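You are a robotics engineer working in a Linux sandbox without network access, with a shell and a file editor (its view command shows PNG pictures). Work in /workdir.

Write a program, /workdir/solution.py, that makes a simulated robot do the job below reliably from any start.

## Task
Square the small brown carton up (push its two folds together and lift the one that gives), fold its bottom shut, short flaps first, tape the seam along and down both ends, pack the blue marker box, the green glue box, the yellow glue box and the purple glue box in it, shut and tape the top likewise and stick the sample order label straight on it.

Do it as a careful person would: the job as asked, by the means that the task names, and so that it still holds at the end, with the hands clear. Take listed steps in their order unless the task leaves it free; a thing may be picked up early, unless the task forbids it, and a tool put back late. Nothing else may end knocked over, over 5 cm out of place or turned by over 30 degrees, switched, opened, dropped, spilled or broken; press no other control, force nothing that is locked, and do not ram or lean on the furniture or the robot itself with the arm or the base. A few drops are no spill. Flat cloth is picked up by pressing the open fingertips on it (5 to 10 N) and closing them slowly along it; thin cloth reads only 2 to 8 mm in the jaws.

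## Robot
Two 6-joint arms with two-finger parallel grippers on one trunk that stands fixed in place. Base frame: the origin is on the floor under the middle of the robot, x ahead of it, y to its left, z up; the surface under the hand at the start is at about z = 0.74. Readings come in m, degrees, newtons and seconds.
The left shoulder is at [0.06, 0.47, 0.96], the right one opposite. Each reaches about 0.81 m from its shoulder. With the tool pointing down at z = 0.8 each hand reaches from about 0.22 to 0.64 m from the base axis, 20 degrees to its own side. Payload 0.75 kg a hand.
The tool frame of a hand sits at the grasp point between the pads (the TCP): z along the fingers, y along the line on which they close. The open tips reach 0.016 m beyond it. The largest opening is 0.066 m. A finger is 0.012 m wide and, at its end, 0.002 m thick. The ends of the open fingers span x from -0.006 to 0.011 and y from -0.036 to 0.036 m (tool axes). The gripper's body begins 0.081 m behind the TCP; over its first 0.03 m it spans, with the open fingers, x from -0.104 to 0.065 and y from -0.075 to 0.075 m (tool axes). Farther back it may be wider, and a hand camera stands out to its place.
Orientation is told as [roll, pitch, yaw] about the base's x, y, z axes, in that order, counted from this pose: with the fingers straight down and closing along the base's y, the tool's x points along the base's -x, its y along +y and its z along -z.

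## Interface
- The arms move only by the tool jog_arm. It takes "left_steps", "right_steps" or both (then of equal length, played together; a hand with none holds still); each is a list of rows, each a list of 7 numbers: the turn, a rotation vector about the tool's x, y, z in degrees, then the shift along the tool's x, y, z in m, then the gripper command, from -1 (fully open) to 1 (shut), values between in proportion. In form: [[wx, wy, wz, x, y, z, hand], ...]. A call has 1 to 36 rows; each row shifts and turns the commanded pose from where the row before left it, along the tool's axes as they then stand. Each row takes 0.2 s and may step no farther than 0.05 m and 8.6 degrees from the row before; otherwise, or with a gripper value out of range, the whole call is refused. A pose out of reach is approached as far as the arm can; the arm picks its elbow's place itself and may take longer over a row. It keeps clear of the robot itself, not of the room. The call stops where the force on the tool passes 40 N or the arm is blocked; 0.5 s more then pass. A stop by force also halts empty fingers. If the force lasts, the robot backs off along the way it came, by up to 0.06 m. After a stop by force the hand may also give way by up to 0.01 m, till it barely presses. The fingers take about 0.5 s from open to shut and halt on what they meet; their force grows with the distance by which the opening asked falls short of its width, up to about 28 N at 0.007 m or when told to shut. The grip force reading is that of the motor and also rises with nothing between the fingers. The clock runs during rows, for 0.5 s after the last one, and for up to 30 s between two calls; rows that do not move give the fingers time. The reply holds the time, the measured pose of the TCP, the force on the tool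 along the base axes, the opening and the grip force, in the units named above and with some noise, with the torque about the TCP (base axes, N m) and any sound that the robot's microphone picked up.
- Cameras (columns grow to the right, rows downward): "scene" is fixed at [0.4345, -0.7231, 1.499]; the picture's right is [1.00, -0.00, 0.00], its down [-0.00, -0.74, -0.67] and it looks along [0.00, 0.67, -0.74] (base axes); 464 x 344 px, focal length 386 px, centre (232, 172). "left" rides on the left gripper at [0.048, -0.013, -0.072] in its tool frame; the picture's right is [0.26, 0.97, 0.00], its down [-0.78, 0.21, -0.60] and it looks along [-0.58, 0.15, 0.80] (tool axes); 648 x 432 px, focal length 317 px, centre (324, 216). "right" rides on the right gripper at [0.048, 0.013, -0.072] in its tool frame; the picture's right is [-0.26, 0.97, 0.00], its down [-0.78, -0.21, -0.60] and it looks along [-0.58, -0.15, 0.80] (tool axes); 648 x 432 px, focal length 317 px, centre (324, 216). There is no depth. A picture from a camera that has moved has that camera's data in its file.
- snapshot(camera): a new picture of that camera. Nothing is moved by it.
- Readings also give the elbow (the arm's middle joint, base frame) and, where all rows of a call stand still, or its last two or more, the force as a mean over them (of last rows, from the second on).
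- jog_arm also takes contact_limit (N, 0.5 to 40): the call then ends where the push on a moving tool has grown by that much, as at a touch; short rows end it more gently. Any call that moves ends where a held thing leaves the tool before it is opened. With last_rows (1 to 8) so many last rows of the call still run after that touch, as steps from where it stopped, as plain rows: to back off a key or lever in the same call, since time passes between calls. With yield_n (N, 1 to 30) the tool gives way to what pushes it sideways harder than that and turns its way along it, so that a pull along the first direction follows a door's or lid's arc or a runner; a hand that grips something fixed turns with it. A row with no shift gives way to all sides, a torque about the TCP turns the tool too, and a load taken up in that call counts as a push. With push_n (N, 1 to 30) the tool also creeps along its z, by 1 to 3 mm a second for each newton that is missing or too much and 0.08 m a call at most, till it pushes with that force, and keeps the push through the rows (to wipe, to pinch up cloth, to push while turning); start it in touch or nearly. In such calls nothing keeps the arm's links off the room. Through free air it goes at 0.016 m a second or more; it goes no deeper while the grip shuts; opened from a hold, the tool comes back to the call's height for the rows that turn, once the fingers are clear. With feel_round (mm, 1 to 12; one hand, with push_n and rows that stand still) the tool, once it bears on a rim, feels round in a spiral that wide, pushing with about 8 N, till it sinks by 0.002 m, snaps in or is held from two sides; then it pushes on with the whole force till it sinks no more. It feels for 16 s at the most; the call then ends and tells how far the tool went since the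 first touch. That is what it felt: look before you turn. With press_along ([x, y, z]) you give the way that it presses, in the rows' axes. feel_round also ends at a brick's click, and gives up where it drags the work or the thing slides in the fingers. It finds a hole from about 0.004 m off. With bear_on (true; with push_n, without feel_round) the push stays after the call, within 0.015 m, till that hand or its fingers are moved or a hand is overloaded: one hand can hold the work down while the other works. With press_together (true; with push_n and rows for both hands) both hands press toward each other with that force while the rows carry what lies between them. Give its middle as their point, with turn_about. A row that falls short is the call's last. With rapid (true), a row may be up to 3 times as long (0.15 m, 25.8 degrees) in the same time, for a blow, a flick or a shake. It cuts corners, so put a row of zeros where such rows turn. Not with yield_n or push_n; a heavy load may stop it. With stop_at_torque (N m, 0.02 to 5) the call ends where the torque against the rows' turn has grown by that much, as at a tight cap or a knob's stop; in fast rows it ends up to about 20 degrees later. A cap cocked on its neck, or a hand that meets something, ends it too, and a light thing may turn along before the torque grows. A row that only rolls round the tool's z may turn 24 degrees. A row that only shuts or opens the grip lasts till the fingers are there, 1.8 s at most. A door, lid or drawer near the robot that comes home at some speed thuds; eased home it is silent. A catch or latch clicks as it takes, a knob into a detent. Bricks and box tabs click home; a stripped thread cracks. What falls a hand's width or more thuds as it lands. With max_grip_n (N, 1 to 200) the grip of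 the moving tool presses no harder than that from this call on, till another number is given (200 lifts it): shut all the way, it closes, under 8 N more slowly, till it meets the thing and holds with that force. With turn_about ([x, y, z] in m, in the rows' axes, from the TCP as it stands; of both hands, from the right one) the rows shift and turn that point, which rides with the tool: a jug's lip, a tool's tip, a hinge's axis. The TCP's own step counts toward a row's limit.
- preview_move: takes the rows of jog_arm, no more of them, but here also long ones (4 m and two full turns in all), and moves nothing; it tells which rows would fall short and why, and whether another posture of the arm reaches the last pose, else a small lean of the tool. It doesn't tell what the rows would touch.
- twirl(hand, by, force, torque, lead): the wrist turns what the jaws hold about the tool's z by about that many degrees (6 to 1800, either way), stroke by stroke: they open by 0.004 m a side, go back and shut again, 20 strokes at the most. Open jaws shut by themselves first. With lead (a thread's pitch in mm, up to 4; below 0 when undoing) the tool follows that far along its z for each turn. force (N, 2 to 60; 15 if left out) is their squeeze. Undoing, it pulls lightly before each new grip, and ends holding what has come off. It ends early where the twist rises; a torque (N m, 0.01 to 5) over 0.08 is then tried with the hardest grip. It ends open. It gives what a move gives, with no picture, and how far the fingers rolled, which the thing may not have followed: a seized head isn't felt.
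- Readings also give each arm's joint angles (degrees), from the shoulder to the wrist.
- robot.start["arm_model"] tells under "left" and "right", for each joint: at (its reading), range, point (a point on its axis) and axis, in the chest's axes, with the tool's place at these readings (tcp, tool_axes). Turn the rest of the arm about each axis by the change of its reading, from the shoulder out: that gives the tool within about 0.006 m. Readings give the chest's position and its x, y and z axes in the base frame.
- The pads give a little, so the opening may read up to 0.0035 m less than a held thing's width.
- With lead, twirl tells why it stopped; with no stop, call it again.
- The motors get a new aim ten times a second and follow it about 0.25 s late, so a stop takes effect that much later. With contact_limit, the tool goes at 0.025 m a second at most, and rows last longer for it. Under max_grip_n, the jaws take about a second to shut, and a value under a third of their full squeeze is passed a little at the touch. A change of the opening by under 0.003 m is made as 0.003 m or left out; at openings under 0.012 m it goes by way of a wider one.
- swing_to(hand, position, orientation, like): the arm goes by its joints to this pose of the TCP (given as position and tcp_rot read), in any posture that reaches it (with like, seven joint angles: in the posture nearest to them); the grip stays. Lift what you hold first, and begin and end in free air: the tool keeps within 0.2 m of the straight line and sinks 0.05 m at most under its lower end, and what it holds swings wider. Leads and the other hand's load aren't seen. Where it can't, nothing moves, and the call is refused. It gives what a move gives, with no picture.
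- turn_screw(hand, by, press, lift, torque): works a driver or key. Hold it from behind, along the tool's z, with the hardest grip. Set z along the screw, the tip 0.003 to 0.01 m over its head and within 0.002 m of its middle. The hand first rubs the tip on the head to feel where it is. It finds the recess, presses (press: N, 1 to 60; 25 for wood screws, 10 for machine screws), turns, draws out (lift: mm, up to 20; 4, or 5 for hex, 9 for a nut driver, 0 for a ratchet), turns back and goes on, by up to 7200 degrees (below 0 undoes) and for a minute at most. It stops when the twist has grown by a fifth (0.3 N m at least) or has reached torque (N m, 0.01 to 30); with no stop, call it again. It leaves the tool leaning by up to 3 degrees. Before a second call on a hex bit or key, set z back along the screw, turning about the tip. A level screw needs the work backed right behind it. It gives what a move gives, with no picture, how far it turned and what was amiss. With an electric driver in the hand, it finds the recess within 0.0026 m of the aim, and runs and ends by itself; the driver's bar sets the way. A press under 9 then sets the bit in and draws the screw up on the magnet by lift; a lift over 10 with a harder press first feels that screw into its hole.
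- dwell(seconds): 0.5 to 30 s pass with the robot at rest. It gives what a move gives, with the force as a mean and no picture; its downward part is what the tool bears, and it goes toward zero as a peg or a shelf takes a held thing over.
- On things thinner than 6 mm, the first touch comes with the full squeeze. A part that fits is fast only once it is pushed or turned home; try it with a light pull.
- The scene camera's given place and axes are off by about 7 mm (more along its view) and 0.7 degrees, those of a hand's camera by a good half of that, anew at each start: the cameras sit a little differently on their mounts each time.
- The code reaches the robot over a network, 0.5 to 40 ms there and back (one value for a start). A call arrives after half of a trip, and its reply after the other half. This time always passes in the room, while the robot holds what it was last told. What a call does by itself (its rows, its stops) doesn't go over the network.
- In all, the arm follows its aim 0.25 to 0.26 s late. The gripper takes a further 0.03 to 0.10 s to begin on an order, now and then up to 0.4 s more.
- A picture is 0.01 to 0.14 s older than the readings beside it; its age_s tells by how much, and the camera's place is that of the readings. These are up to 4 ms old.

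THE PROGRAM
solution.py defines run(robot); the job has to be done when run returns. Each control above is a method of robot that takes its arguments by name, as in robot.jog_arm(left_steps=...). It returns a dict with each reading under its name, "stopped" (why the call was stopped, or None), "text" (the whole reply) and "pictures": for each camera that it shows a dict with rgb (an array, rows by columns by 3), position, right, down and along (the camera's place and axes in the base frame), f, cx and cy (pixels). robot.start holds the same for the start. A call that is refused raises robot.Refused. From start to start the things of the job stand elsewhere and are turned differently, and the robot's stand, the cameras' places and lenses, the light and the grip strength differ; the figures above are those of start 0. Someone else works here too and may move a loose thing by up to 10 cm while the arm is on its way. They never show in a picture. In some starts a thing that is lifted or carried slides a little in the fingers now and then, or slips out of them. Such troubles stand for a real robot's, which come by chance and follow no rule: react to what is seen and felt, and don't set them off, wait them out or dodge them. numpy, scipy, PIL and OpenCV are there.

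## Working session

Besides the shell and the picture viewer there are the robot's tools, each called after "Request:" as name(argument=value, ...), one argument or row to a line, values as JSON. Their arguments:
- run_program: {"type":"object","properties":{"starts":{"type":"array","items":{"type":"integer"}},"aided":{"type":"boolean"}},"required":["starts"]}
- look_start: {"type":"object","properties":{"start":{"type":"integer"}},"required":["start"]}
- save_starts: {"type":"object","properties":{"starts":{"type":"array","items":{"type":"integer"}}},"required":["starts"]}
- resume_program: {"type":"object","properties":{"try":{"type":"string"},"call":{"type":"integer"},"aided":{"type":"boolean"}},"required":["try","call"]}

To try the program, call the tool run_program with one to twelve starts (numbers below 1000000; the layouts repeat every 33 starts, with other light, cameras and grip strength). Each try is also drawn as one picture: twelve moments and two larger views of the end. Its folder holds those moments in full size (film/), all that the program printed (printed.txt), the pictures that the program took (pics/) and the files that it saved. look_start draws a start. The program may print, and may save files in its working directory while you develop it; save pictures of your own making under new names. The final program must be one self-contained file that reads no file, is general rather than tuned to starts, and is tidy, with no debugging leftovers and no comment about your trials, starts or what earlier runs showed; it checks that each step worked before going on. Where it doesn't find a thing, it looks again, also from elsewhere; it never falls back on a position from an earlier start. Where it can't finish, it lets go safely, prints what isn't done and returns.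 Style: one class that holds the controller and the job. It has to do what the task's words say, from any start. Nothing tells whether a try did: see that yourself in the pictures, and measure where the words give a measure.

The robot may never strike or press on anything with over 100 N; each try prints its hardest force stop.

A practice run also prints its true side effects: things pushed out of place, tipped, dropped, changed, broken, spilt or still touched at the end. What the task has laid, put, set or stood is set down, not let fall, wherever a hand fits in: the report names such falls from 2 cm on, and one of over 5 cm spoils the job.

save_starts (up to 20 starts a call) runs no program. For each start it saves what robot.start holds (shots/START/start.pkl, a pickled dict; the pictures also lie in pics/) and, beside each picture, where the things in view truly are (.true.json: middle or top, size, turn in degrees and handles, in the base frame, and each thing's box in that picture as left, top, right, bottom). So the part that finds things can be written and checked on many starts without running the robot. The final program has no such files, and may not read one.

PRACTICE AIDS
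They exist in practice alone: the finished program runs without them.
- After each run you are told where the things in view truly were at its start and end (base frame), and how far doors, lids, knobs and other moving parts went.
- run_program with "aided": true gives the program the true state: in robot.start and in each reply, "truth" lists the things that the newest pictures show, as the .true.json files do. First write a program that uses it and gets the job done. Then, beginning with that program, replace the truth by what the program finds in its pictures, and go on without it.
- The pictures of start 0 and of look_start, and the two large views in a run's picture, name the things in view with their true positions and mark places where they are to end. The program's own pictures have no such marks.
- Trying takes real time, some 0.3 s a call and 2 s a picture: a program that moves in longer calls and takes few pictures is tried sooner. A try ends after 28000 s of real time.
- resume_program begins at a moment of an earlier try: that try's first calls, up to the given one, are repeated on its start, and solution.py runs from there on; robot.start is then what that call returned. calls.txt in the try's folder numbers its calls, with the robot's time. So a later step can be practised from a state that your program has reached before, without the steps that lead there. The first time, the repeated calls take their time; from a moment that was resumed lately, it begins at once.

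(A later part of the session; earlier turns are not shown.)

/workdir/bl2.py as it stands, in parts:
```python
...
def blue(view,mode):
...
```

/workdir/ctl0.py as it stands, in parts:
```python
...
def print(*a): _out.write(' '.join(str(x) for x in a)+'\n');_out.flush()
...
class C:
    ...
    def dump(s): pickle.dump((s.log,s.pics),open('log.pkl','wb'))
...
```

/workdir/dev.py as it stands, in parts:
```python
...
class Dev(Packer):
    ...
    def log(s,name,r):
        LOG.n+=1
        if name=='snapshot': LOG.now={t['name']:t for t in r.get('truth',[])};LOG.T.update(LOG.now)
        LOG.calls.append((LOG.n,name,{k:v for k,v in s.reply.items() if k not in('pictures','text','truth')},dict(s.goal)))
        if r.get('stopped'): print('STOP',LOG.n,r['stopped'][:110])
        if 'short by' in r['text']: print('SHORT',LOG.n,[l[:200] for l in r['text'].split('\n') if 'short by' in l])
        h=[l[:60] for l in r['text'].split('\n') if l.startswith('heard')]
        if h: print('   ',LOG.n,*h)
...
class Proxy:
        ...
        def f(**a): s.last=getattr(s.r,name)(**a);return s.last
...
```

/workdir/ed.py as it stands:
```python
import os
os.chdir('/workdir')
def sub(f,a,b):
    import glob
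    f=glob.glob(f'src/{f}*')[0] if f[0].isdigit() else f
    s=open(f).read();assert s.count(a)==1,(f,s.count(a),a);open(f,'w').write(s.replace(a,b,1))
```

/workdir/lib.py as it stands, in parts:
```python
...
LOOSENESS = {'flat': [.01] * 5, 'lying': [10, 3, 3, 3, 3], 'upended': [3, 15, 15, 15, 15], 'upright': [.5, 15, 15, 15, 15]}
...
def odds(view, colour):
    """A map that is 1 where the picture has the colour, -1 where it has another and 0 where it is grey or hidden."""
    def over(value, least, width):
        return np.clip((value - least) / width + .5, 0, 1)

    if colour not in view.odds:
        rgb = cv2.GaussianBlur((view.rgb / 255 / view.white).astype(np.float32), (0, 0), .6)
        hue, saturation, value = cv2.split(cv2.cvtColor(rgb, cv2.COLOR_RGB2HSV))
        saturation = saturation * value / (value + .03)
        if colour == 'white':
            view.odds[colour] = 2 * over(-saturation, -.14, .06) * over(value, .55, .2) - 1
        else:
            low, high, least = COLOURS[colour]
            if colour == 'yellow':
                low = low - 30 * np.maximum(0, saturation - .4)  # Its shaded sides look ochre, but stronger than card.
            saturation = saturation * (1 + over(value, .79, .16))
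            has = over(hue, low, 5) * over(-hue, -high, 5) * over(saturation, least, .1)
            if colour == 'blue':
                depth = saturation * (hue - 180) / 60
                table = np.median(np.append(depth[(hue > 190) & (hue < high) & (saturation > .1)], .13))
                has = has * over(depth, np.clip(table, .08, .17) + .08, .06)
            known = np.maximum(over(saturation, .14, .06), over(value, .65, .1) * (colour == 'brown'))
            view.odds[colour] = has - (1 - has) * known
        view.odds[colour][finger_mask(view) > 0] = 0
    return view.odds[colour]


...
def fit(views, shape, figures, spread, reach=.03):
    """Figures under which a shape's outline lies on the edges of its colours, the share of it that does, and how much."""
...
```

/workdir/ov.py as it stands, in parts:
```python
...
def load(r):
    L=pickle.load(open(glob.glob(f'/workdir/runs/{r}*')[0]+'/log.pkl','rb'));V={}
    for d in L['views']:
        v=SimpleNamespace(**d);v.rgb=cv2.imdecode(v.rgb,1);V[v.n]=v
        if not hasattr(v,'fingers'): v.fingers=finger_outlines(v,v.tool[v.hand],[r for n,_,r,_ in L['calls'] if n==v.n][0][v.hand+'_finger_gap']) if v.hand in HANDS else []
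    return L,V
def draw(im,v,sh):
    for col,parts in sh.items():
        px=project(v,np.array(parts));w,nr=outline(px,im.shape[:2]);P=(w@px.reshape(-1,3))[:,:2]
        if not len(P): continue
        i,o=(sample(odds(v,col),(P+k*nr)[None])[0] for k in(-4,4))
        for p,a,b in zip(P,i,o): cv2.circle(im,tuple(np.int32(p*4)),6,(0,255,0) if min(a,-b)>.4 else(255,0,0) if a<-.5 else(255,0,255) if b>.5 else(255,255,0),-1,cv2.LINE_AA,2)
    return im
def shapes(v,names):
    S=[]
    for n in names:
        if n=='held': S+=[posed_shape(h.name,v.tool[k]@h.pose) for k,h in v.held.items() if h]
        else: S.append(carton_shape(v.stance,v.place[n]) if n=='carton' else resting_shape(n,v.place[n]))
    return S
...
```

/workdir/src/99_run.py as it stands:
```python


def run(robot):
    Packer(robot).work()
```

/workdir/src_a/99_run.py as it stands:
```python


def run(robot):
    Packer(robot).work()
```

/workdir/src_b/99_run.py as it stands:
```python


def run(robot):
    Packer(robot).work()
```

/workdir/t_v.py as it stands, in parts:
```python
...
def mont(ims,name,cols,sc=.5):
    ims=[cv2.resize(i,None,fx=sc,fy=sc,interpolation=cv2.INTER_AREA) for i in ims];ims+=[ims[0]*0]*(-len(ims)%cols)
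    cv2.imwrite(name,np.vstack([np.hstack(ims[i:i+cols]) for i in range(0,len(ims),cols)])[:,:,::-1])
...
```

```bash
cd /workdir && cat src/40_boxes* ; ls runs | tail -30; cat ov.py
```

```text
    # ---- The boxes

    def pick(self, name, turn, tilt, roll=0., back=0.):
        """Take a box across its width, with the tool tilted along it. The box turns and rolls to fit the jaws."""
        def at(z):
            box = flat_pose(*self.place[name][:2], self.place[name][2] + turn, TABLE + z + max(0, .025 + .033 * sin(abs(roll)) - size[2]))
            return {LEFT: box @ pose((0, back * sin(wrap(turn, 180)), size[2] / 2), rx(roll)) @ pose(-size[2] / 2 * Z) @ grasp}

        size, self.gap[LEFT] = BOXES[name], OPEN
        grasp = pose((-back, 0, size[2] - .004), pointing(X, tilt))
        self.park(RIGHT)
        self.reach(at(.1))
        self.confirm(name, LEFT)
        self.move(at(.045))
        self.settle(LEFT)
        self.confirm(name, LEFT)
        self.probe(at(0))
        self.grip({LEFT: 0}, force=15)
        self.expect(abs(self.opening(LEFT) - size[1]) < .006, f'the {name} box is not in the fingers')
        box = inverse(grasp)
        self.held[LEFT] = SimpleNamespace(name=name, pose=box, points=beads(cuboid(box, size, (size[2] / 2 + .004) * Z)),
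                                          width=size[1], mass=.08, tip=TIP * Z)
        del self.world[name]
        self.move(at(.07))
        self.inspect(LEFT, [LEFT], .004)

    def fetch(self, name):
        """Take a box in the way that suits its place in the carton."""
        self.perform(partial(self.pick, name), [(turn, PACKING[name][3], roll) for roll in (0, -10, 10) for turn in (0, 180)],
                     [LEFT], [name])

    def fetchable(self, *names, wary=0):
        def trial(name):
            self.wary = wary
            self.fetch(name)

        return all(self.feasible(trial, name) for name in names)

    def put(self, figures, others, wary):
        """Set the box in the hand down on the table, so that it and these others can be fetched."""
        box = self.held[LEFT]
        low = flat_pose(*figures, TABLE + .001) @ inverse(box.pose)
        self.reach({LEFT: shifted(low, .07 * Z)})
        self.move({LEFT: low}, speed=.08)
        self.grip({LEFT: OPEN})
        self.held[LEFT] = None
        self.note(box.name, figures)
        self.shift({LEFT: .08 * Z})
        self.require(lambda: self.fetchable(box.name, *others, wary=wary), 'a box could not be taken up again')

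    def tow(self, name, turn, tilt, *step):
        """Drag a box under two fingertips to where it can be taken."""
        def at(figures, z):
            touch = tips(sin(tilt) * np.array([0, .018, .006]), pointing(Y, tilt))
            return {LEFT: flat_pose(*figures, TABLE + BOXES[name][2] + z) @ pose(R=rz(turn)) @ touch}

        way, self.gap[LEFT] = np.linspace(self.place[name], self.place[name] + step, 5), OPEN
        self.reach(at(way[0], .08))
        self.confirm(name, LEFT)
        self.move(at(way[0], .02))
        self.move(at(way[0], .002), speed=.03)
        self.press({LEFT: -5 * Z})
        self.move(*(at(figures, .002) for figures in way[1:]), speed=.03, turn=15)
        self.move(at(way[-1], .08), pushes={LEFT: 0 * Z})
        for figures in way[1:]:
            self.note(name, figures)
            self.require(lambda: self.nearness(name, ['table']) > .006, 'the box would touch something')
        self.require(lambda: distance(self.world[name][0], [self.table]).max() < .01, 'the box would come too near the edge')
        self.require(lambda: self.fetchable(name), 'the box could not be taken up')
        self.watch(name, [LEFT])

    def put_aside(self, name):
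        """Carry a box out of the zones. If it can only be taken awkwardly, rather drag it a little."""
        def free(figures):
            points = beads(resting_shape(name, figures)[name][0], .02)
            return (distance(points, self.zones).min() > .01 and distance(points, self.solids([name, 'table'])).min() > .022
                    and distance(points, [self.table]).max() == 0)

        def carry_off(*grasp):
            if grasp:
                self.pick(name, *grasp)
            self.perform(self.put, [(spot, handy, 1) for spot in spots] + [(spot, [], 0) for spot in spots], [LEFT])

        spots = sorted(product(np.arange(.22, .68, .02), np.arange(.16, .66, .02), (-90, -45, 0, 45, 90, 180)),
                       key=lambda f: np.hypot(f[0] - .3, f[1] - .55) + (f[2] % 90) / 1000)
        spots = list(filter(free, spots))
        handy = [other for other in BOXES if other != name and other in self.world and self.fetchable(other, wary=1)]
        grasps = product((0, 180, -15, 15, 165, 195, -25, 25, 155, 205), (10, -15, 25, -30, 35, 45), (0, -12, 12), (0, .025))
        drags = product((0, 180), (0, 9, 30, 45), np.arange(-2, 3) * .035, np.arange(-2, 3) * .035, (0, -30, 30))
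        ways = [(2 * abs(wrap(g[0], 180)) + abs(g[1]) + 2 * abs(g[2]) + 500 * g[3], partial(carry_off, *g)) for g in grasps]
        ways += [(55 + d[1] / 3 + 50 * norm(np.array(d[2:]) * (1, 1, .001)), partial(self.tow, name, *d)) for d in drags if any(d[2:])]
        if self.held[LEFT]:
            return carry_off()
        return self.perform(lambda _, way: way(), sorted(ways, key=lambda way: way[0]), [LEFT], [name])

    def make_room(self):
        """Clear the boxes out of the carton's way, and bring it to where it can be squared up."""
        def workable(figures, wary=0):
            self.wary, self.world = wary, {name: solids for name, solids in self.world.items() if name not in BOXES}
            if np.any(figures != self.place['carton'][:3]):
                self.drag(figures)
            self.upend()

        self.free_hands()
        here = self.place['carton'][:3]
        places = [here, *np.array(list(product(np.arange(.33, .5, .02), np.arange(-.13, .18, .02), (-90, -100, -80, -72, -64))))]
        places.sort(key=lambda f: norm((f - (.43, -.05, -90)) * [1, 1, .003]) - .04 * (f is here))
        goal = next((f for wary in (1, .4, 0) for f in places if self.feasible(workable, f, wary)), None)
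        self.expect(goal is not None, 'there is no room to square the carton up')
        zones = [cuboid(flat_pose(*f), (.42, .285, .1)) for f in np.linspace(here, goal, 5)]
        zones += [cuboid(flat_pose(*goal), (.24, .15, .1), -.28 * X), cuboid(flat_pose(*goal), (.32, .5, .1), (-.085, -.1, 0)),
                  cuboid(flat_pose(*FILLING), (.14, .3, .1), .14 * Y), *disc(flat_pose(*FILLING), .175, .1, (0, 0, 0))]
        self.zones = zones
        for name in sorted(BOXES, key=lambda name: -self.place[name][1]) * 2:
            if distance(beads(self.world[name][0], .02), zones).min() < .002:
                self.put_aside(name)
        for k in range(4):
            here = self.place['carton'][:3]
            if norm((here - goal) * [1, 1, .003]) < .02 and self.feasible(workable, here):
                return
            self.drag(goal + bool(k) * np.clip(goal - here, [-.005, -.005, -1], [.005, .005, 1]))
        raise Trouble('the carton does not slide into place')

    def pack(self, name):
        """Set a box into its place in the carton. If it lands on another one, take it out again and clear its place."""
        def lower(lean, turn):
            def at(z, y=0., more=0):
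                box = floor @ pose((0, y, z), ry(-lean - more) @ rx(roll)) @ pose(-height * Z, rz(yaw + turn))
                return {LEFT: box @ inverse(held.pose)}

            held, height = self.held[LEFT], BOXES[name][2] - .004
            floor = flat_pose(*self.place['carton'][:3], TABLE + .005 + height + .023 * sin(roll)) @ pose(middle)
            off, up = -.03 if roll else .025, TABLE - floor[2, 3]
            self.reach(at(up + .26, off, 12))
            self.inspect(LEFT, [LEFT], .004)
            self.confirm('carton')
            way = [at(up + .26, off, 12), at(up + .19, off, 6), at(up + .13, off / 2)]
            self.move(*way[1:], at(min(.05, up + .12)), speed=.1)
            self.settle(LEFT)
            self.move(at(0), speed=.03)
            if not earlier or (self.tool(LEFT) - self.target(LEFT))[2, 3] < .011 + .002 * self.failures['landing']:
                self.grip({LEFT: held.width + spare})
                self.held[LEFT] = None
                self.move(at(.012, -wider / 2), speed=.04, gaps={LEFT: held.width + spare + wider})
            self.move(at(min(.04, up + .12), -wider / 2), *way[::-1])

        middle, yaw, roll, _, spare = PACKING[name]
        wider, earlier = spare * bool(roll), {'purple': ['yellow'], 'green': ['yellow', 'purple']}.get(name, [])
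        if name in self.world:
            if not self.fetchable(name):
                self.put_aside(name)
            self.fetch(name)
        if self.held[LEFT]:
            leans = sorted((0, 3, 6, 9), key=lambda lean: abs(lean - 120 * middle[0]))
            self.perform(lower, product(leans, (0, 180) if roll else (0,)), [LEFT], ['carton'])
        if self.held[LEFT]:
            self.failures['landing'] += 1
            self.put_aside(name)
            for other in earlier:
                self.arrange(*MARKS[other][0])
            raise Trouble(f'the {name} box lands on another one')
        for marks in MARKS[name]:
            self.arrange(*marks)
        del self.place[name]

    def shove(self, middle, edge, lean, turn):
        """Push the box that lies lengthwise against its wall, to leave room for those that lie crosswise."""
        def at(y, z, roll):
            R = ry(-lean) @ rx(roll) @ pointing(X, 0) @ rz(turn)
            return {LEFT: flat_pose(*self.place['carton'][:3]) @ tips(np.array([middle, y, z]), R)}

        start, self.gap[LEFT] = min(.005, edge - .012), 0
        self.reach(at(start, .24, 3))
        self.move(at(start, .06, 3))
        self.move(at(start, .02, 3), speed=.06)
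        self.move(at(.034, .02, 12), speed=.03)
        self.move(at(.015, .03, 6), at(.005, .24, 3))

    def nudge(self, name, start, end, lean, turn):
        """Push a box along the carton, from one place of its middle to another. The fingers' taper meets its upper edge."""
        def at(x, up=0.):
            point = np.array([x, .042 - max(0, up - .04) / 6 if roll else -.008, z + up])
            R = rx(roll) @ pointing(side * X, lean - (side < 0) * 100 * max(0, up - .04)) @ rz(turn)
            return {LEFT: flat_pose(*self.place['carton'][:3]) @ tips(point, R)}

        middle, _, roll, *_ = PACKING[name]
        side, z = np.sign(start - end), middle[2] + BOXES[name][2] - .005
        behind = side * (BOXES[name][0 if roll else 1] / 2 + .006 + .012 * sin(lean + 17) / cos(lean + 17))
        start, end = np.clip(start + behind + side * .012, -.1, .1), end + behind
        self.gap[LEFT] = .008 if roll else .056
        self.reach(at(.3 * start, .24 - z))
        self.move(at(.5 * start, .13 - z), at(start, .04), speed=.08)
        for x in start, end:
            self.move(at(x), speed=.03)
            self.require(lambda: self.clearance(LEFT, self.goal[LEFT]) > -.003, 'the hand would touch the carton')
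            self.expect(self.tool(LEFT)[2, 3] < self.target(LEFT)[2, 3] + .009, 'the fingers do not get behind the box')
        self.move(at(end + side * .012, .03), at(.5 * start, .13 - z), at(.3 * start, .24 - z))

    def look_inside(self, name):
        """How far along the carton the middle of a packed box lies, going by its far edge, and how far across it the box begins."""
        if self.rehearsal:
            return PACKING[name][0][0], PACKING[name][0][1] - BOXES[name][1] / 2
        self.gap[LEFT] = OPEN
        self.travel({LEFT: self.vantage(LEFT, self.rim()[:3, 3], np.array([-.02, .03, .33]))})
        view, top = self.picture(LEFT), TABLE + .007 + PACKING[name][0][2] + BOXES[name][2]
        self.doubtful.add('carton')
        self.expect(self.recognise('carton', [view], 0, .55), 'the carton is not where it was')
        along, across, _ = patch(view, flat_pose(*self.place['carton'][:3], top), name).T
        if len(along) < 300:
            self.note(name, self.place['carton'][:3])
            raise Trouble(f'the {name} box is not in the carton')
        return np.percentile(along, 98) - BOXES[name][0 if PACKING[name][2] else 1] / 2, np.percentile(across, 2)

    def arrange(self, name, low, high):
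        """Nudge a packed box till its middle lies between two marks. Then shove the one that lies lengthwise against its wall."""
        shoved = False
        for _ in range(1 if self.rehearsal else 5):
            (middle, edge), slack = self.look_inside(name), .002 * (self.failures['arrange', name] // 3)
            if not low - slack <= middle <= high + slack:
                self.perform(partial(self.nudge, name, middle, (low + high) / 2),
                             [(lean, turn) for turn in (180, 0) for lean in (12, 20, 28, 6, 34)], [LEFT], ['carton'])
                shoved = False
            elif PACKING[name][1] == 0 and not (shoved and edge > .025 - slack):
                self.perform(partial(self.shove, middle, edge), product((0, 3, 6, 9), (0, 180)), [LEFT], ['carton'])
                shoved = True
            else:
                return
            self.failures['arrange', name] += 1
        self.expect(False, f'the {name} box does not get into its place')
144_start406
144_start407
144_start408
144_start409
144_start410
144_start411
145_start409
146_start409
147_start412
147_start413
147_start414
147_start415
147_start416
147_start417
147_start418
147_start419
147_start420
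147_start421
147_start422
147_start423
152_start415
152_start501
152_start514
152_start516
152_start528
152_start529
152_start536
152_start539
152_start546
152_start574
"""ov.py RUN n,n,... [cols scale] : hand views with the outline of the noted shapes; green = on colour edge"""
import sys,glob,pickle,lib
from lib import *
from t_v import mont
def load(r):
    L=pickle.load(open(glob.glob(f'/workdir/runs/{r}*')[0]+'/log.pkl','rb'));V={}
    for d in L['views']:
        v=SimpleNamespace(**d);v.rgb=cv2.imdecode(v.rgb,1);V[v.n]=v
        if not hasattr(v,'fingers'): v.fingers=finger_outlines(v,v.tool[v.hand],[r for n,_,r,_ in L['calls'] if n==v.n][0][v.hand+'_finger_gap']) if v.hand in HANDS else []
    return L,V
def draw(im,v,sh):
    for col,parts in sh.items():
        px=project(v,np.array(parts));w,nr=outline(px,im.shape[:2]);P=(w@px.reshape(-1,3))[:,:2]
        if not len(P): continue
        i,o=(sample(odds(v,col),(P+k*nr)[None])[0] for k in(-4,4))
        for p,a,b in zip(P,i,o): cv2.circle(im,tuple(np.int32(p*4)),6,(0,255,0) if min(a,-b)>.4 else(255,0,0) if a<-.5 else(255,0,255) if b>.5 else(255,255,0),-1,cv2.LINE_AA,2)
    return im
def shapes(v,names):
    S=[]
    for n in names:
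        if n=='held': S+=[posed_shape(h.name,v.tool[k]@h.pose) for k,h in v.held.items() if h]
        else: S.append(carton_shape(v.stance,v.place[n]) if n=='carton' else resting_shape(n,v.place[n]))
    return S
if __name__=='__main__':
    L,V=load(sys.argv[1]);W=[]
    for a in sys.argv[2].split(','):
        n,*names=a.split(':');v=V[int(n)];im=v.rgb.copy()
        for sh in shapes(v,names or['carton']): draw(im,v,sh)
        W.append(im)
    mont(W,'/workdir/v/a.png',int(sys.argv[3]) if len(sys.argv)>3 else 2,float(sys.argv[4]) if len(sys.argv)>4 else 1.)
```

```bash
cd /workdir && cat > t_br.py <<'EOF'
from ov import *
L,V=load('152_start415')
print(L.keys())
v=V[391]
print(vars(v).keys()); print(v.white, v.place['carton'])
im=v.rgb.copy()
rgb = cv2.GaussianBlur((v.rgb / 255 / v.white).astype(np.float32), (0, 0), .6)
hsv=cv2.cvtColor(rgb, cv2.COLOR_RGB2HSV)
o=odds(v,'brown')
m=(hsv[...,2]>.8)
for lo,hi in ((.6,.7),(.7,.8),(.8,.85),(.85,.9),(.9,.95),(.95,1.0),(1,1.2)):
    m=(hsv[...,2]>lo)&(hsv[...,2]<=hi)&(hsv[...,0]<90)&(hsv[...,1]>.05)
    if m.sum(): print(lo,hi,m.sum(),np.percentile(hsv[m][:,0],[10,50,90]).round(1),np.percentile(hsv[m][:,1],[10,50,90]).round(2),np.median(v.rgb[m],0),o[m].mean().round(2))
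W=[]
for n in (391,398):
    v=V[n]; im=v.rgb.copy(); draw(im,v,shapes(v,['carton'])[0]); W+= [im, np.uint8(np.dstack([odds(v,'brown')*127+128]*3))]
mont(W,'/workdir/v/a.png',2,1.)
EOF
python3 t_br.py; cat t_in6.py | head -60
```

```text
dict_keys(['n', 'T', 'states', 'views', 'step', 'calls', 'film', 'fits', 'now'])
dict_keys(['hand', 'pose', 'rgb', 'odds', 'fingers', 'white', 'f', 'centre', 'q', 'mount', 'n', 'step', 'truth', 'tool', 'place', 'stance', 'held'])
[1.09 0.99 0.92] [  0.38   0.04 -25.08  90.47 -14.21 -10.12 -18.42 -20.28]
0.6 0.7 18317 [28.6 30.4 31.5] [0.39 0.43 0.45] [183. 131.  87.] 0.85
0.7 0.8 6517 [27.7 32.5 78.8] [0.06 0.35 0.42] [211. 166. 119.] 0.42
0.8 0.85 4557 [23.9 28.2 36.4] [0.08 0.1  0.36] [232. 197. 173.] -0.05
0.85 0.9 6130 [22.2 25.9 34.3] [0.07 0.08 0.32] [246. 207. 185.] 0.07
0.9 0.95 10028 [34.1 41.1 52. ] [0.15 0.22 0.29] [255. 215. 167.] 0.39
import glob,re,numpy as np
D={k:[] for k in 'ypgb'};fin={k:[] for k in 'ypgb'}
for d in sorted(glob.glob('runs/1[34]*_start*')):
    try: L=open(d+'/out.txt').read().split('\n')
    except: continue
    last={}
    for l in L:
        m=re.match(r'\s+inside (\w)=(-?\d+),(-?\d+) (.*)',l)
        if m:
            T={a:list(map(int,b.split(','))) for a,b in re.findall(r'(\w)\(([-\d,]+)\)',m[4])}
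            k=m[1]
            if k in T and int(m[2])<1000 and d>'runs/133': D[k].append(int(m[2])-T[k][0])
            last.update(T)
    lw=[re.search(r'LW(\d+)',l) for l in L if 'end B' in l]
    lw=[x[1] for x in lw if x]
    blocked=sum('in the way of a short' in l for l in L)
    if len(last)==4 and d>'runs/137': print(d[5:],' '.join(f'{k}{last[k][0]:+3d}/{last[k][3]%180 if k!="y" else last[k][3]:3d}' for k in 'ypgb'),'LW',lw[9:15],'BLOCKED' if blocked else '')
for k in D: print(k,len(D[k]),np.mean(D[k]).round(1),np.std(D[k]).round(1),np.percentile(D[k],[0,5,95,100]))
```

View /workdir/v/a.png

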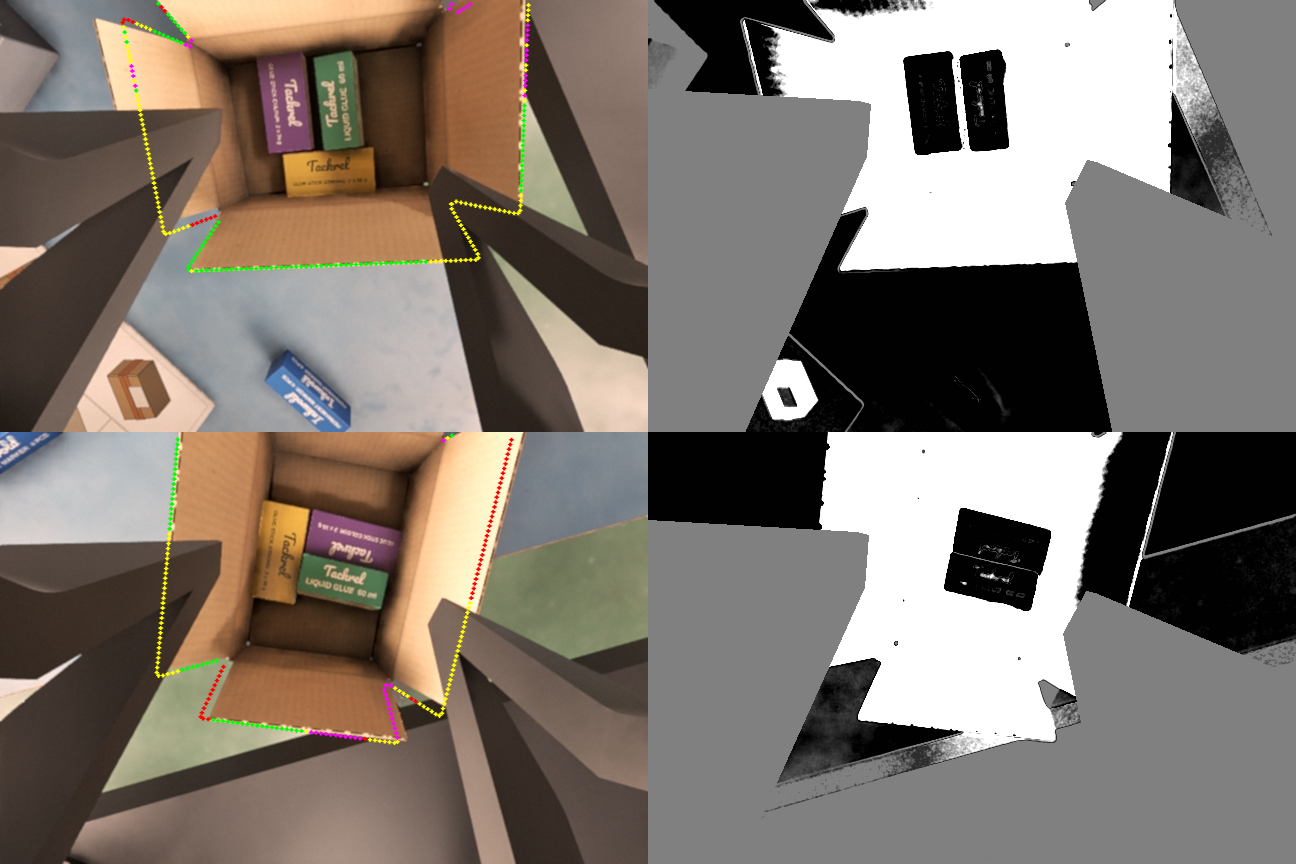

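```bash
cd /workdir && python3 - <<'EOF'
from ov import *
L,V=load('152_start415')
v=V[391]
import pprint
pprint.pprint(v.truth,width=200,compact=True)
print(L['fits'][:2] if L['fits'] else None)
EOF
ls runs/*/log.pkl | wc -l; du -sh runs; nproc; free -g | head -2; cat t_wb6.py; grep -n "def carton_shape" -A25 src/06_solid.py
```

```text
{'blue marker box': {'centre': [0.605, 0.361, 0.76], 'foot_top_z': [0.74, 0.78], 'name': 'blue marker box', 'size': [0.14, 0.04, 0.04], 'tilt': 0, 'yaw': -74.0},
 'green glue box': {'centre': [0.36, 0.02, 0.768], 'foot_top_z': [0.744, 0.792], 'name': 'green glue box', 'size': [0.102, 0.042, 0.042], 'tilt': 8, 'yaw': -113.0},
 'purple glue box': {'centre': [0.417, -0.014, 0.762], 'foot_top_z': [0.748, 0.776], 'name': 'purple glue box', 'size': [0.11, 0.053, 0.028], 'tilt': 0, 'yaw': 65.0},
 'sample order label': {'centre': [0.69, -0.281, 0.815], 'foot_top_z': [0.814, 0.816], 'name': 'sample order label', 'size': [0.076, 0.114, 0.0], 'tilt': 0, 'yaw': -75.0},
 'small brown carton': {'centre': [0.351, -0.049, 0.792], 'foot_top_z': [0.742, 0.843], 'name': 'small brown carton', 'size': [0.24, 0.101, 0.004], 'tilt': 90, 'yaw': 154.0},
 'small brown carton back bottom flap': {'axis': [-0.9, 0.43, 0.0],
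                                         'centre': [0.401, 0.072, 0.742],
                                         'handles': [[0.351, 0.057, 0.742]],
                                         'moves': 'turns',
                                         'name': 'small brown carton back bottom flap',
                                         'now': 90.3,
                                         'pivot': [0.42, 0.111, 0.742],
                                         'shut_open': [90.0, 0.0]},
 'small brown carton back top flap': {'axis': [0.9, -0.43, 0.0],
                                      'centre': [0.428, 0.127, 0.882],
                                      'handles': [[0.434, 0.14, 0.914]],
                                      'moves': 'turns',
                                      'name': 'small brown carton back top flap',
                                      'now': -24.4,
                                      'pivot': [0.42, 0.111, 0.843],
                                      'shut_open': [90.0, 0.0]},
 'small brown carton back wall': {'axis': [0.0, 0.0, -1.0],
                                  'centre': [0.42, 0.111, 0.792],
                                  'moves': 'turns',
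                                  'name': 'small brown carton back wall',
                                  'now': 92.3,
                                  'pivot': [0.311, 0.161, 0.792],
                                  'shut_open': [90.0, 0.0]},
 'small brown carton front top flap': {'axis': [-0.9, 0.43, 0.0],
                                       'centre': [0.345, -0.061, 0.884],
                                       'handles': [[0.341, -0.07, 0.917]],
                                       'moves': 'turns',
                                       'name': 'small brown carton front top flap',
                                       'now': -18.0,
                                       'pivot': [0.351, -0.049, 0.843],
                                       'shut_open': [90.0, 0.0]},
 'small brown carton inside': {'name': 'small brown carton inside', 'size': [0.228, 0.158], 'top': [0.388, 0.03, 0.748], 'yaw': 154.0},
 'small brown carton left top flap': {'axis': [-0.4, -0.92, 0.0],
                                      'centre': [0.51, -0.028, 0.879],
                                      'handles': [[0.522, -0.033, 0.912]],
                                      'moves': 'turns',
                                      'name': 'small brown carton left top flap',
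                                      'now': -21.8,
                                      'pivot': [0.495, -0.021, 0.839],
                                      'shut_open': [90.0, 0.0]},
 'small brown carton left wall': {'axis': [0.0, 0.0, -1.0],
                                  'centre': [0.495, -0.021, 0.792],
                                  'moves': 'turns',
                                  'name': 'small brown carton left wall',
                                  'now': 87.7,
                                  'pivot': [0.527, 0.058, 0.792],
                                  'shut_open': [90.0, 0.0]},
 'small brown carton right bottom flap': {'axis': [-0.4, -0.92, 0.0],
                                          'centre': [0.315, 0.067, 0.746],
                                          'handles': [[0.336, 0.028, 0.747]],
                                          'moves': 'turns',
                                          'name': 'small brown carton right bottom flap',
                                          'now': 91.0,
                                          'pivot': [0.275, 0.084, 0.746],
                                          'shut_open': [90.0, 0.0]},
 'small brown carton right top flap': {'axis': [0.4, 0.92, 0.0],
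                                       'centre': [0.262, 0.089, 0.88],
                                       'handles': [[0.251, 0.094, 0.913]],
                                       'moves': 'turns',
                                       'name': 'small brown carton right top flap',
                                       'now': -19.7,
                                       'pivot': [0.275, 0.084, 0.839],
                                       'shut_open': [90.0, 0.0]},
 'small brown carton right wall': {'axis': [0.0, 0.0, -1.0],
                                   'centre': [0.276, 0.084, 0.792],
                                   'moves': 'turns',
                                   'name': 'small brown carton right wall',
                                   'now': 87.7,
                                   'pivot': [0.243, 0.005, 0.792],
                                   'shut_open': [90.0, 0.0]},
 'yellow glue box': {'centre': [0.411, 0.084, 0.762], 'foot_top_z': [0.748, 0.777], 'name': 'yellow glue box', 'size': [0.11, 0.053, 0.028], 'tilt': 1, 'yaw': 154.0}}
[namespace(figures=array([  0.39,  -0.05, -19.  ,  90.44,  84.51, 100.  ,  84.64,  99.99]), share=np.float64(0.9907407407407407), count=np.int64(107), wrong=np.int64(0), doubt=array([0.  , 0.  , 1.  , 0.05, 1.49, 1.5 , 1.5 , 1.5 ]))]
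216
6.7G	runs
2
               total        used        free      shared  buff/cache   available
Mem:               3           0           3           0           0           3
import pickle,glob,sys,lib
from lib import *
from multiprocessing import Pool
def old(views):
    return white_balance([SimpleNamespace(rgb=v.rgb,fingers=[]) for v in views])
def one(f):
    D,place,T,pts=pickle.load(open(f,'rb'));V=[SimpleNamespace(**d) for d in D]
    for v in V: v.rgb=cv2.imdecode(v.rgb,1)
    out=[]
    for wb in old,white_balance:
        W={h:wb([v for v in V if v.hand==h]) for h in HANDS}
        for v in V: v.white,v.odds=W[v.hand],{}
        c=Packer.__new__(Packer);c.stance='flat';c.place={};c.world={'table': [block([-1, -2, 0], [2, 2, TABLE])], 'stand': [block([-1, -.65, 0], [.182, .65, .838])],'leaflet':leaflet_solids(pts)}
        c.table=table_top(V);o=[]
        for n in 'carton','gun','label',*BOXES:
            ok=c.recognise(n,V,2,.55)
            if ok: F=fit(V,c.shape(n),c.place[n],c.spread(n),.006);o.append((F.share,F.count))
            else: o.append((0,0))
        out.append(o)
    return f[8:-4],np.array(out),c.table[0,0]
if __name__=='__main__':
    R=Pool(2).map(one,sorted(glob.glob('/tmp/sv/*.pkl')),1);A=np.array([r[1] for r in R]);np.set_printoptions(precision=2,suppress=True,linewidth=200)
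    for k,n in enumerate(('old','new')):
        print(n,'share mean',A[:,k,:,0].mean(0),'min',np.sort(A[:,k,:,0],0)[:2].ravel(),'\n    count mean',A[:,k,:,1].mean(0).round(),'min',np.sort(A[:,k,:,1],0)[:2].ravel())
    for r in R:
        if '415' in r[0] or '363' in r[0]: print(r[0],r[1][...,0],r[1][...,1],r[2])
103:def carton_shape(stance, figures):
104-    """After the angle between its walls come those of the flaps at -y, +x, +y and -x, counted inward."""
105-    T, side = carton_pose(stance, figures), WIDTH * rz(figures[3]) @ X
106-    corners, parts = [a * LENGTH * X + b * side for a, b in ((-.5, -.5), (.5, -.5), (.5, .5), (-.5, .5))], []
107-    for k, angle in enumerate(figures[4:]):
108-        a, b = corners[k], corners[(k + 1) % 4]
109-        wall = T @ pose((a + b) / 2, frame(Z, b - a))
110-        flap, hinge = (SHORT_FLAP, HEIGHT / 2 - BOARD) if k % 2 else (LONG_FLAP, HEIGHT / 2)
111-        below = 0 if stance == 'upright' else flap + hinge - HEIGHT / 2
112-        parts += [cuboid(wall, (norm(b - a) + BOARD, BOARD, HEIGHT + below), (0, -BOARD / 2, -below / 2)),
113-                  cuboid(wall @ pose((0, -BOARD / 2, hinge), rx(-angle)), (norm(b - a) - BOARD, BOARD, flap), flap / 2 * Z)]
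114-    return {'brown': parts + [cuboid(T, (LENGTH, WIDTH, BOARD), -HEIGHT / 2 * Z)] * (stance == 'upright')}
```

```bash
cd /workdir && cat mk.py; cat dev*.py 2>/dev/null | head -150; ls
```

```text
"""mk.py final | lib | dev [from=RUN:STEP] [last=K] [v=K,K] [ex=FILE] [film=0] [keep=1]"""
import sys,pickle,base64,glob
src=''.join(open(f).read() for f in sorted(glob.glob('/workdir/src/[0-8]*.py')))
if sys.argv[1]=='final':
    open('/workdir/solution.py','w').write(src+open('/workdir/src/99_run.py').read());sys.exit()
open('/workdir/lib.py','w').write(src)
if sys.argv[1]=='lib': sys.exit()
o=dict(a.split('=') for a in sys.argv[2:]);st=None;first=0
if 'from' in o:
    r,k=o['from'].split(':');first=int(k);d=glob.glob(f'/workdir/runs/{r}*' if '_' not in r else f'/workdir/runs/{r}')[0]
    e=pickle.load(open(d+'/log.pkl','rb'))['states'][first];st=base64.b64encode(pickle.dumps(e));print('resume',d,'call',e[0])
open('/workdir/solution.py','w').write(src+open('/workdir/dev.py').read()+f"STATE={st!r}\nFIRST,LAST,VERBOSE,FILM,KEEP={first},{o.get('last',99)},[{o.get('v','')}],{o.get('film',1)},{o.get('keep',0)}\nTRIES={o.get('tries',3)};LENIENT={o.get('lenient',0)}\n"+(open(o['ex']).read() if 'ex' in o else ''))


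import pickle,base64,traceback,time
np.set_printoptions(precision=3,suppress=True,linewidth=200)
_out=open('out.txt','w')
def print(*a): _out.write(' '.join(str(x) for x in a)[:400 if 'Trying' not in a[0] else 130]+'\n');_out.flush()
def I(v): return '('+','.join(str(int(round(x))) for x in v)+')'
LOG=SimpleNamespace(n=0,T={},states={},views=[],step=0,calls=[],film=[],fits=[])
def true_place(T,n,stance):
    try:
        if n=='carton':
            P={k[19:]:t for k,t in T.items() if k.startswith('small brown carton')};t=P['']
            if stance=='flat': return np.r_[(np.array(t['centre'])+rz(t['yaw'])@X*.085)[:2],t['yaw']]
            W={k:np.array(P[k+' wall']['centre']) for k in('left','right','back') if k+' wall' in P};o=np.array(t['centre'])
            if 'back' in W: return np.r_[((o+W['back'])/2)[:2],t['yaw']]
            return None
        t=[T[k] for k in T if {'label':'order label','gun':'tape gun','blue':'blue marker'}.get(n,n) in k][0]
        return np.r_[t['centre'][:2],t['yaw']+(90 if n=='label' else 0)]
    except (KeyError,IndexError): return None
class Dev(Packer):
    def call(s,name,**a):
        if s.rehearsal: return None
        s.robot.last={'text':'','stopped':'refused'}
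        try: return Packer.call(s,name,**a)
        finally: s.log(name,s.robot.last)
    def log(s,name,r):
        LOG.n+=1
        if name=='snapshot': LOG.now={t['name']:t for t in r.get('truth',[])};LOG.T.update(LOG.now)
        LOG.calls.append((LOG.n,name,{k:v for k,v in s.reply.items() if k not in('pictures','text','truth')},dict(s.goal)))
        if r.get('stopped'): print('STOP',LOG.n,r['stopped'][:110])
        if 'short by' in r['text']: print('SHORT',LOG.n,[l[:200] for l in r['text'].split('\n') if 'short by' in l])
        h=[l[:60] for l in r['text'].split('\n') if l.startswith('heard')]
        if h: print('   ',LOG.n,*h)
    def picture(s,hand):
        v=Packer.picture(s,hand)
        if LOG.step or KEEP: LOG.views.append(dict(vars(v),odds={},rgb=cv2.imencode('.png',v.rgb)[1],n=LOG.n,step=LOG.step,truth=LOG.now,tool={h:s.tool(h) for h in HANDS},place=dict(s.place),stance=s.stance,held=dict(s.held)))
        return v
    def recognise(s,name,views,within,*a):
        b=s.place.get(name);LOG.fits=[];ok=Packer.recognise(s,name,views,within,*a);f=s.place.get(name);t=true_place(LOG.T,name,s.stance)
        if (LOG.step and (within or name!='carton')) or not ok: print('  see',LOG.n,name,'' if ok else 'NOT',*([] if f is None else [I(np.r_[f[:2]*1e3,f[2:]]),'' if b is None else 'moved'+I(np.r_[(f-b)[:2]*1e3,f[2]-b[2]]),'' if t is None else 'err'+I(np.r_[(f[:2]-t[:2])*1e3,wrap(f[2]-t[2],180)])]),*['%.2f %d'%(x.share,x.count) for x in sorted(LOG.fits,key=lambda x:-x.share)[:2]],*[s.stance,len(LOG.fits)]*(len(LOG.fits)>1))
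        return ok
    def find_label(s):
        if s.rehearsal: return Packer.find_label(s)
        f=Packer.find_label(s);print('  label',None if f is None else I(f*[1e3,1e3,1]),'%.2f %d'%(LOG.fits[-1].share,LOG.fits[-1].count));return f
    def inspect(s,*h,**k):
        LOG.fits=[];ok=Packer.inspect(s,*h,**k)
        if LOG.fits:
            f=max(LOG.fits,key=lambda f:f.count*f.share);o='';t=LOG.T.get('blue tape gun')
            if t and s.held[h[0]].name=='gun':
                W=inverse(s.tool(RIGHT)@s.held[RIGHT].pose);a,b=carry(W,t['centre']),carry(W,t['handles'][0])-(-.094,-.017,0);o='true roller'+I((a+1.5*(a-b)*[0,1,1])*1e3)+' centre'+I(a*1e3)
            print('  inspect',LOG.n,I(f.figures*[1e3,1e3,1e3,1,1,1]),'%.2f %d'%(f.share,f.count),o)
        return ok
    def confirm(s,*a):
        try:
            LOG.fits=[];b=s.place[a[0]]
            try: return Packer.confirm(s,*a)
            finally:
                for f in LOG.fits: print('  conf',LOG.n,a[0],I((f.figures-b)[:3]*[1e3,1e3,1]),f.count,f.wrong)
        except Trouble as e:
            if not LENIENT: raise
            print('  (would stop)',e)
    def look_inside(s,n):
        if s.rehearsal: return Packer.look_inside(s,n)
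        u=9,9
        try: u=Packer.look_inside(s,n);return u
        finally:
            f=true_place(LOG.T,'carton','upright');o=f'  inside {n[0]}={u[0]*1e3:.0f},{u[1]*1e3:.0f}'
            for b in BOXES:
                t=[t for k,t in LOG.now.items() if k.startswith(b) and 'box' in k]
                if t and f is not None and b not in s.world: f[2]=wrap(f[2],180);o+=' '+b[0]+I(np.r_[carry(inverse(flat_pose(*f)),t[0]['centre'])*1e3,wrap(t[0]['yaw']-f[2],180),t[0]['tilt']])
            print(o)
    def cstr(s):
        o=''
        for t in sorted(LOG.now.values(),key=lambda t:t['name']):
            n=t['name']
            if n=='small brown carton': o=f"B{I(np.array(t['centre'])*1e3)} y{t['yaw']:.0f} t{t['tilt']} "+o
            elif 'now' in t and (abs(t['now'])>2.5) and 'back wall' not in n and 'right wall' not in n: o+=''.join(w[0] for w in n.split()[3:] if w!='flap').upper()+f"{t['now']:.0f} "
        return o
    def tell(s,tag='',hands=HANDS,snap=True):
        if s.rehearsal: return
        if snap: LOG.film.append((LOG.n+1,LOG.step,cv2.imencode('.jpg',s.call('snapshot',camera='scene')['pictures']['scene']['rgb'])[1]))
        o=f'[{LOG.n}] {tag} '
        for h in hands: o+=f"{h[0].upper()}{I(s.tool(h)[:3,3]*1e3)} e{I((s.tool(h)-s.target(h))[:3,3]*1e3)} F{I(s.reply[h+'_ft_force'])} g{s.opening(h)*1e3:.0f}| "
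        if snap and getattr(s.held[RIGHT],'name','')=='gun' and RIGHT in hands and 'blue tape gun' in LOG.now:
            t=LOG.now['blue tape gun'];T=s.tool(RIGHT);y=T[:3,1]*np.sign(s.held[RIGHT].pose[1,1]);d=np.array(t['centre'])-t['handles'][0];x=unit(d-y*(d@y))
            G=pose(t['centre'],np.c_[x,y,np.cross(x,y)])@pose(R=rz(np.degrees(np.arcsin(d@y/norm(d))-np.arcsin(.017/norm(d)))));W=inverse(s.rim()@pose(.002*Z))
            o+='roller'+I(carry(W@G,ROLLER)*1e3)+' model'+I(carry(W@T@s.held[RIGHT].pose,ROLLER)*1e3)+' '
        print(o+(s.cstr() if snap else ''))
    def move(s,*marks,**o):
        try: Packer.move(s,*marks,**o)
        finally:
            if LOG.step in VERBOSE and not s.rehearsal: s.tell('',[h for h in HANDS if any(h in m for m in marks)])
    def follow(s,*a):
        f=Packer.follow(s,*a);s.tell(f'follow {f*1e3:.0f}',[RIGHT]);return f
    def route(s,h,end,k):
        c=s.clearance(h,end)
        if c<.012: print('  tight',h,'%.0f'%(c*1e3))
        return Packer.route(s,h,end,k)
    def perform(s,action,variants=((),),hands=HANDS,touching=()):
        def told(*v):
            a,w=(v[1].func,v[1].args) if v and isinstance(v[-1],partial) else (action,v)
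            if not s.rehearsal: print('  do',getattr(a,'__name__',None) or a.func.__name__,str([x if isinstance(x,(str,int)) else round(float(x),3) for x in w if np.isscalar(x)]),[s.flip[h] for h in hands])
            return action(*v)
        return Packer.perform(s,told,variants,hands,touching)
    def attempt(s,title,step):
        if title not in s.steps(): return Packer.attempt(s,title,step)
        k=list(s.steps()).index(title)
        if k<FIRST: return True

        LOG.step=k;LOG.states[k]=(LOG.n,pickle.dumps({k:v for k,v in vars(s).items() if k not in('robot','reply')}),pickle.dumps(LOG.T))
        if k>LAST: raise KeyboardInterrupt
        print(f'== {k} {title} n{LOG.n} t{s.reply["time"]:.0f}')
        try: return Packer.attempt(s,title,step)
        finally:
            if FILM: s.tell('end',[])
_fit=fit
def fit(*a,**k):
    f=_fit(*a,**k);LOG.fits.append(f);return f
class Proxy:
    def __init__(s,r): s.r=r;s.start=r.start;s.Refused=r.Refused
    def __getattr__(s,name):
        def f(**a): s.last=getattr(s.r,name)(**a);return s.last
        return f
def run(robot):
    c=Dev(Proxy(robot))
    if STATE:
        n,st,T=pickle.loads(base64.b64decode(STATE));LOG.n=n;vars(c).update(pickle.loads(st));LOG.T=pickle.loads(T);c.home=c.home or dict(c.place)
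    try: job(c)
    except KeyboardInterrupt: pass
    except Exception: _out.write(traceback.format_exc()[-700:])
    finally:
        print('time',c.reply['time'],'calls',LOG.n);pickle.dump(vars(LOG),open('log.pkl','wb'))
def job(c): c.work()
an1.py
an2.py
an3.py
an4.py
an5.py
an6.py
an7.py
an8.py
an9.py
b.sh
ba.py
bl.py
bl2.pkl
bl2.py
cl.py
cq.py
crop.py
ctl0.py
dev.py
dry.py
e1.py
ed.py
ends.py
ex
film.py
final_a.py
final_b.py
go.sh
gr.py
gr2.py
kin.py
layouts.pkl
lib.py
lib_old.py
lst.py
mk.py
mont.py
o.sh
old
ov.py
pics
rs.py
rt.py
rt2.py
runs
sh.sh
shots
sm.sh
solution.py
src
src_a
src_b
start0
sv.py
svl.py
t_415.py
t_b.py
t_br.py
t_bx.py
t_c4.py
t_c5.py
t_c6.py
t_cal.py
t_cal2.py
t_cal3.py
t_col.py
t_design.py
t_e2.py
t_ev.py
t_f.py
t_fm.py
t_g.py
t_g2.py
t_g3.py
t_gb.py
t_gm.py
t_gp.py
t_gr.py
t_gr2.py
t_gr3.py
t_in.py
t_in2.py
t_in3.py
t_in4.py
t_in5.py
t_in6.py
t_in7.py
t_k.py
t_k2.py
t_l.py
t_li.py
t_lo.py
t_m.py
t_mv.py
t_nu.py
t_nu2.py
t_p.py
t_q.py
t_r.py
t_s.py
t_sg.py
t_sl.py
t_sq.py
t_st.py
t_st2.py
t_sv.py
t_tp.py
t_tq.py
t_v.py
t_w.py
t_wb.py
t_wb2.py
t_wb3.py
t_wb4.py
t_wb5.py
t_wb6.py
t_wb7.py
t_wb8.py
t_x.py
t_y.py
t_z.py
top.py
tr.sh
v
vt.py
```

```bash
cd /workdir && cp src/08_vision.py /tmp/08_old.py && python3 mk.py lib && cp lib.py lib_prev.py && python3 - <<'EOF'
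from ed import *
sub('08',"""        hue, saturation, value = cv2.split(cv2.cvtColor(rgb, cv2.COLOR_RGB2HSV))
""","""        if colour == 'brown':  # In bright light its red burns out first, and is told from its green and blue.
            rgb[..., 0] = np.maximum(rgb[..., 0], (view.rgb[..., 0] > 245) * (2 * rgb[..., 1] - rgb[..., 2]))
        hue, saturation, value = cv2.split(cv2.cvtColor(rgb, cv2.COLOR_RGB2HSV))
""")
EOF
python3 mk.py lib && cat > t_br2.py <<'EOF'
import os;os.environ['OMP_NUM_THREADS']='1'
import glob,pickle,sys,lib,lib_prev
from lib import *
from multiprocessing import Pool
def one(d):
    L=pickle.load(open(d+'/log.pkl','rb'));out=[]
    for x in L['views']:
        if x['hand']=='scene' or 'carton' not in x['place'] or x['white'] is None or any(x['held'].values()): continue
        v=SimpleNamespace(**x);v.rgb=cv2.imdecode(v.rgb,1)
        burnt=int(((v.rgb[...,0]>245)&(v.rgb[...,1].astype(int)-v.rgb[...,2]>20)).sum())
        if burnt<300: out.append((d[5:],v.n,v.step,burnt,None));continue
        r=[]
        for M in lib_prev,lib:
            v.odds={};f=v.place['carton'].copy()
            if v.stance=='upright' and 10<=v.step<=13: f[4:]=-18
            F=M.fit([v],partial(M.carton_shape,v.stance),f,np.array([.03,.03,15]+LOOSENESS[v.stance]))
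            r.append((F.share,F.count,*F.figures))
        out.append((d[5:],v.n,v.step,burnt,np.array(r)))
    return out
if __name__=='__main__':
    D=[d for d in sorted(glob.glob('runs/1[45]*_start*')) if os.path.exists(d+'/log.pkl')]
    R=sum(Pool(2).map(one,D,1),[]);pickle.dump(R,open('/tmp/br.pkl','wb'))
    B=[r for r in R if r[4] is not None];print(len(D),len(R),len(B))
    A=np.array([r[4] for r in B]);print(A[:,:,:2].mean(0))
    d=A[:,1,0]-A[:,0,0];print(np.percentile(d,[0,1,5,50,95,99,100]).round(2))
    np.set_printoptions(precision=3,suppress=True,linewidth=200)
    for k in list(np.argsort(d)[:6])+list(np.argsort(d)[-8:]): print(B[k][:4],B[k][4][0],B[k][4][1])
EOF
time python3 t_br2.py
```

```text
42 2156 430
[[  0.74431482 107.81395349]
 [  0.75921205 110.20697674]]
[-0.09 -0.04 -0.01  0.    0.16  0.26  0.41]
('147_start412', 121, 2, 4505) [   0.932  206.       0.429    0.019 -102.232   85.       0.075   -0.632    0.48    -0.246] [   0.843  193.       0.429    0.018 -102.197   84.803    0.076   -0.161    0.328   -0.512]
('143_start363', 122, 2, 1001) [  0.913  95.      0.412   0.016 -91.529  81.246   0.     -0.102   0.537  -0.067] [  0.843  86.      0.412   0.016 -91.498  81.14    0.     -0.097   0.493  -0.079]
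('141_start346', 286, 9, 764) [  0.972 138.      0.38    0.028 -26.059  90.202 -18.963 -19.485 -15.397 -23.142] [  0.922 130.      0.38    0.028 -26.073  90.211 -18.969 -19.488 -14.725 -23.124]
('143_start371', 305, 9, 2906) [  0.948 128.      0.379   0.029 -24.989  90.257 -14.259 -25.052  -3.032 -20.776] [  0.902 120.      0.38    0.029 -24.912  90.258 -15.548 -25.229  -7.082 -20.891]
('143_start363', 283, 9, 1740) [  0.797  94.      0.375   0.022 -26.114  90.106 -12.931 -23.031 -22.102 -18.411] [  0.756  90.      0.375   0.022 -26.054  90.106 -12.911 -22.933 -22.263 -18.675]
('147_start412', 282, 9, 1981) [  0.943 164.      0.383   0.025 -25.591  90.282 -16.972 -18.846 -15.42  -25.193] [  0.905 152.      0.383   0.025 -25.588  90.28  -16.917 -18.883 -15.881 -25.704]
('152_start415', 448, 13, 28466) [  0.698 125.      0.385   0.021 -22.899  90.335 -17.598  -8.008 -22.665 -20.102] [  0.928 154.      0.385   0.02  -24.049  90.472 -15.254 -22.325 -24.392 -21.365]
('152_start415', 481, 13, 25856) [  0.675 102.      0.384   0.021 -23.717  90.403 -15.013 -18.172  -2.954 -19.877] [  0.911 133.      0.385   0.021 -24.164  90.467 -14.736 -22.818  -3.598 -21.165]
('152_start415', 550, 14, 19500) [  0.611  91.      0.385  -0.052 -19.559  90.272  30.801 100.     13.182 100.   ] [  0.851 114.      0.385  -0.052 -19.387  90.282 -15.078 100.     13.205 100.   ]
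('152_start516', 302, 9, 16806) [  0.704 112.      0.38    0.025 -26.146  90.19  -16.137 -24.783 -21.364 -21.094] [  0.966 144.      0.379   0.026 -26.111  90.268 -14.686 -25.559 -21.686 -20.229]
('152_start415', 431, 12, 21798) [  0.655  93.      0.383   0.031 -25.066  90.196 -17.623  -0.591 -16.79  -20.087] [  0.92  126.      0.38    0.021 -24.525  90.323 -12.448 -30.34  -25.068 -21.879]
('152_start415', 411, 12, 25063) [  0.669  87.      0.381   0.032 -24.834  90.714 -11.846 -25.627 -24.16  -18.468] [  0.96  121.      0.381   0.031 -24.806  90.752 -15.066 -25.273 -24.361 -18.916]
('152_start415', 505, 13, 19718) [  0.536  82.      0.381   0.023 -22.558  90.136 -22.78   -2.389 -18.    -19.116] [  0.88  139.      0.381   0.022 -23.521  90.265 -15.834 -26.028 -18.    -20.437]
('152_start415', 277, 9, 31531) [  0.559  71.      0.374   0.022 -22.656  90.06  -18.352  -2.246 -21.39  -17.068] [  0.969 127.      0.375   0.021 -24.256  90.208 -15.255 -26.767 -24.585 -19.684]
real	0m30.159s
user	0m53.429s
sys	0m3.001s
```

```bash
cd /workdir && cat > t_br.py <<'EOF'
from ov import *
import lib_prev
W=[]
for r,n in (('147_start412',121),('143_start363',122)):
    L,V=load(r);v=V[n]; im=v.rgb.copy(); print(v.white)
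    W.append(im)
    for M in lib_prev,lib:
        v.odds={};W.append(np.uint8(np.dstack([M.odds(v,'brown')*127+128]*3)))
mont(W,'/workdir/v/a.png',3,.7)
EOF
python3 t_br.py
```

```text
[1. 1. 1.]
[1.   1.01 0.99]
```

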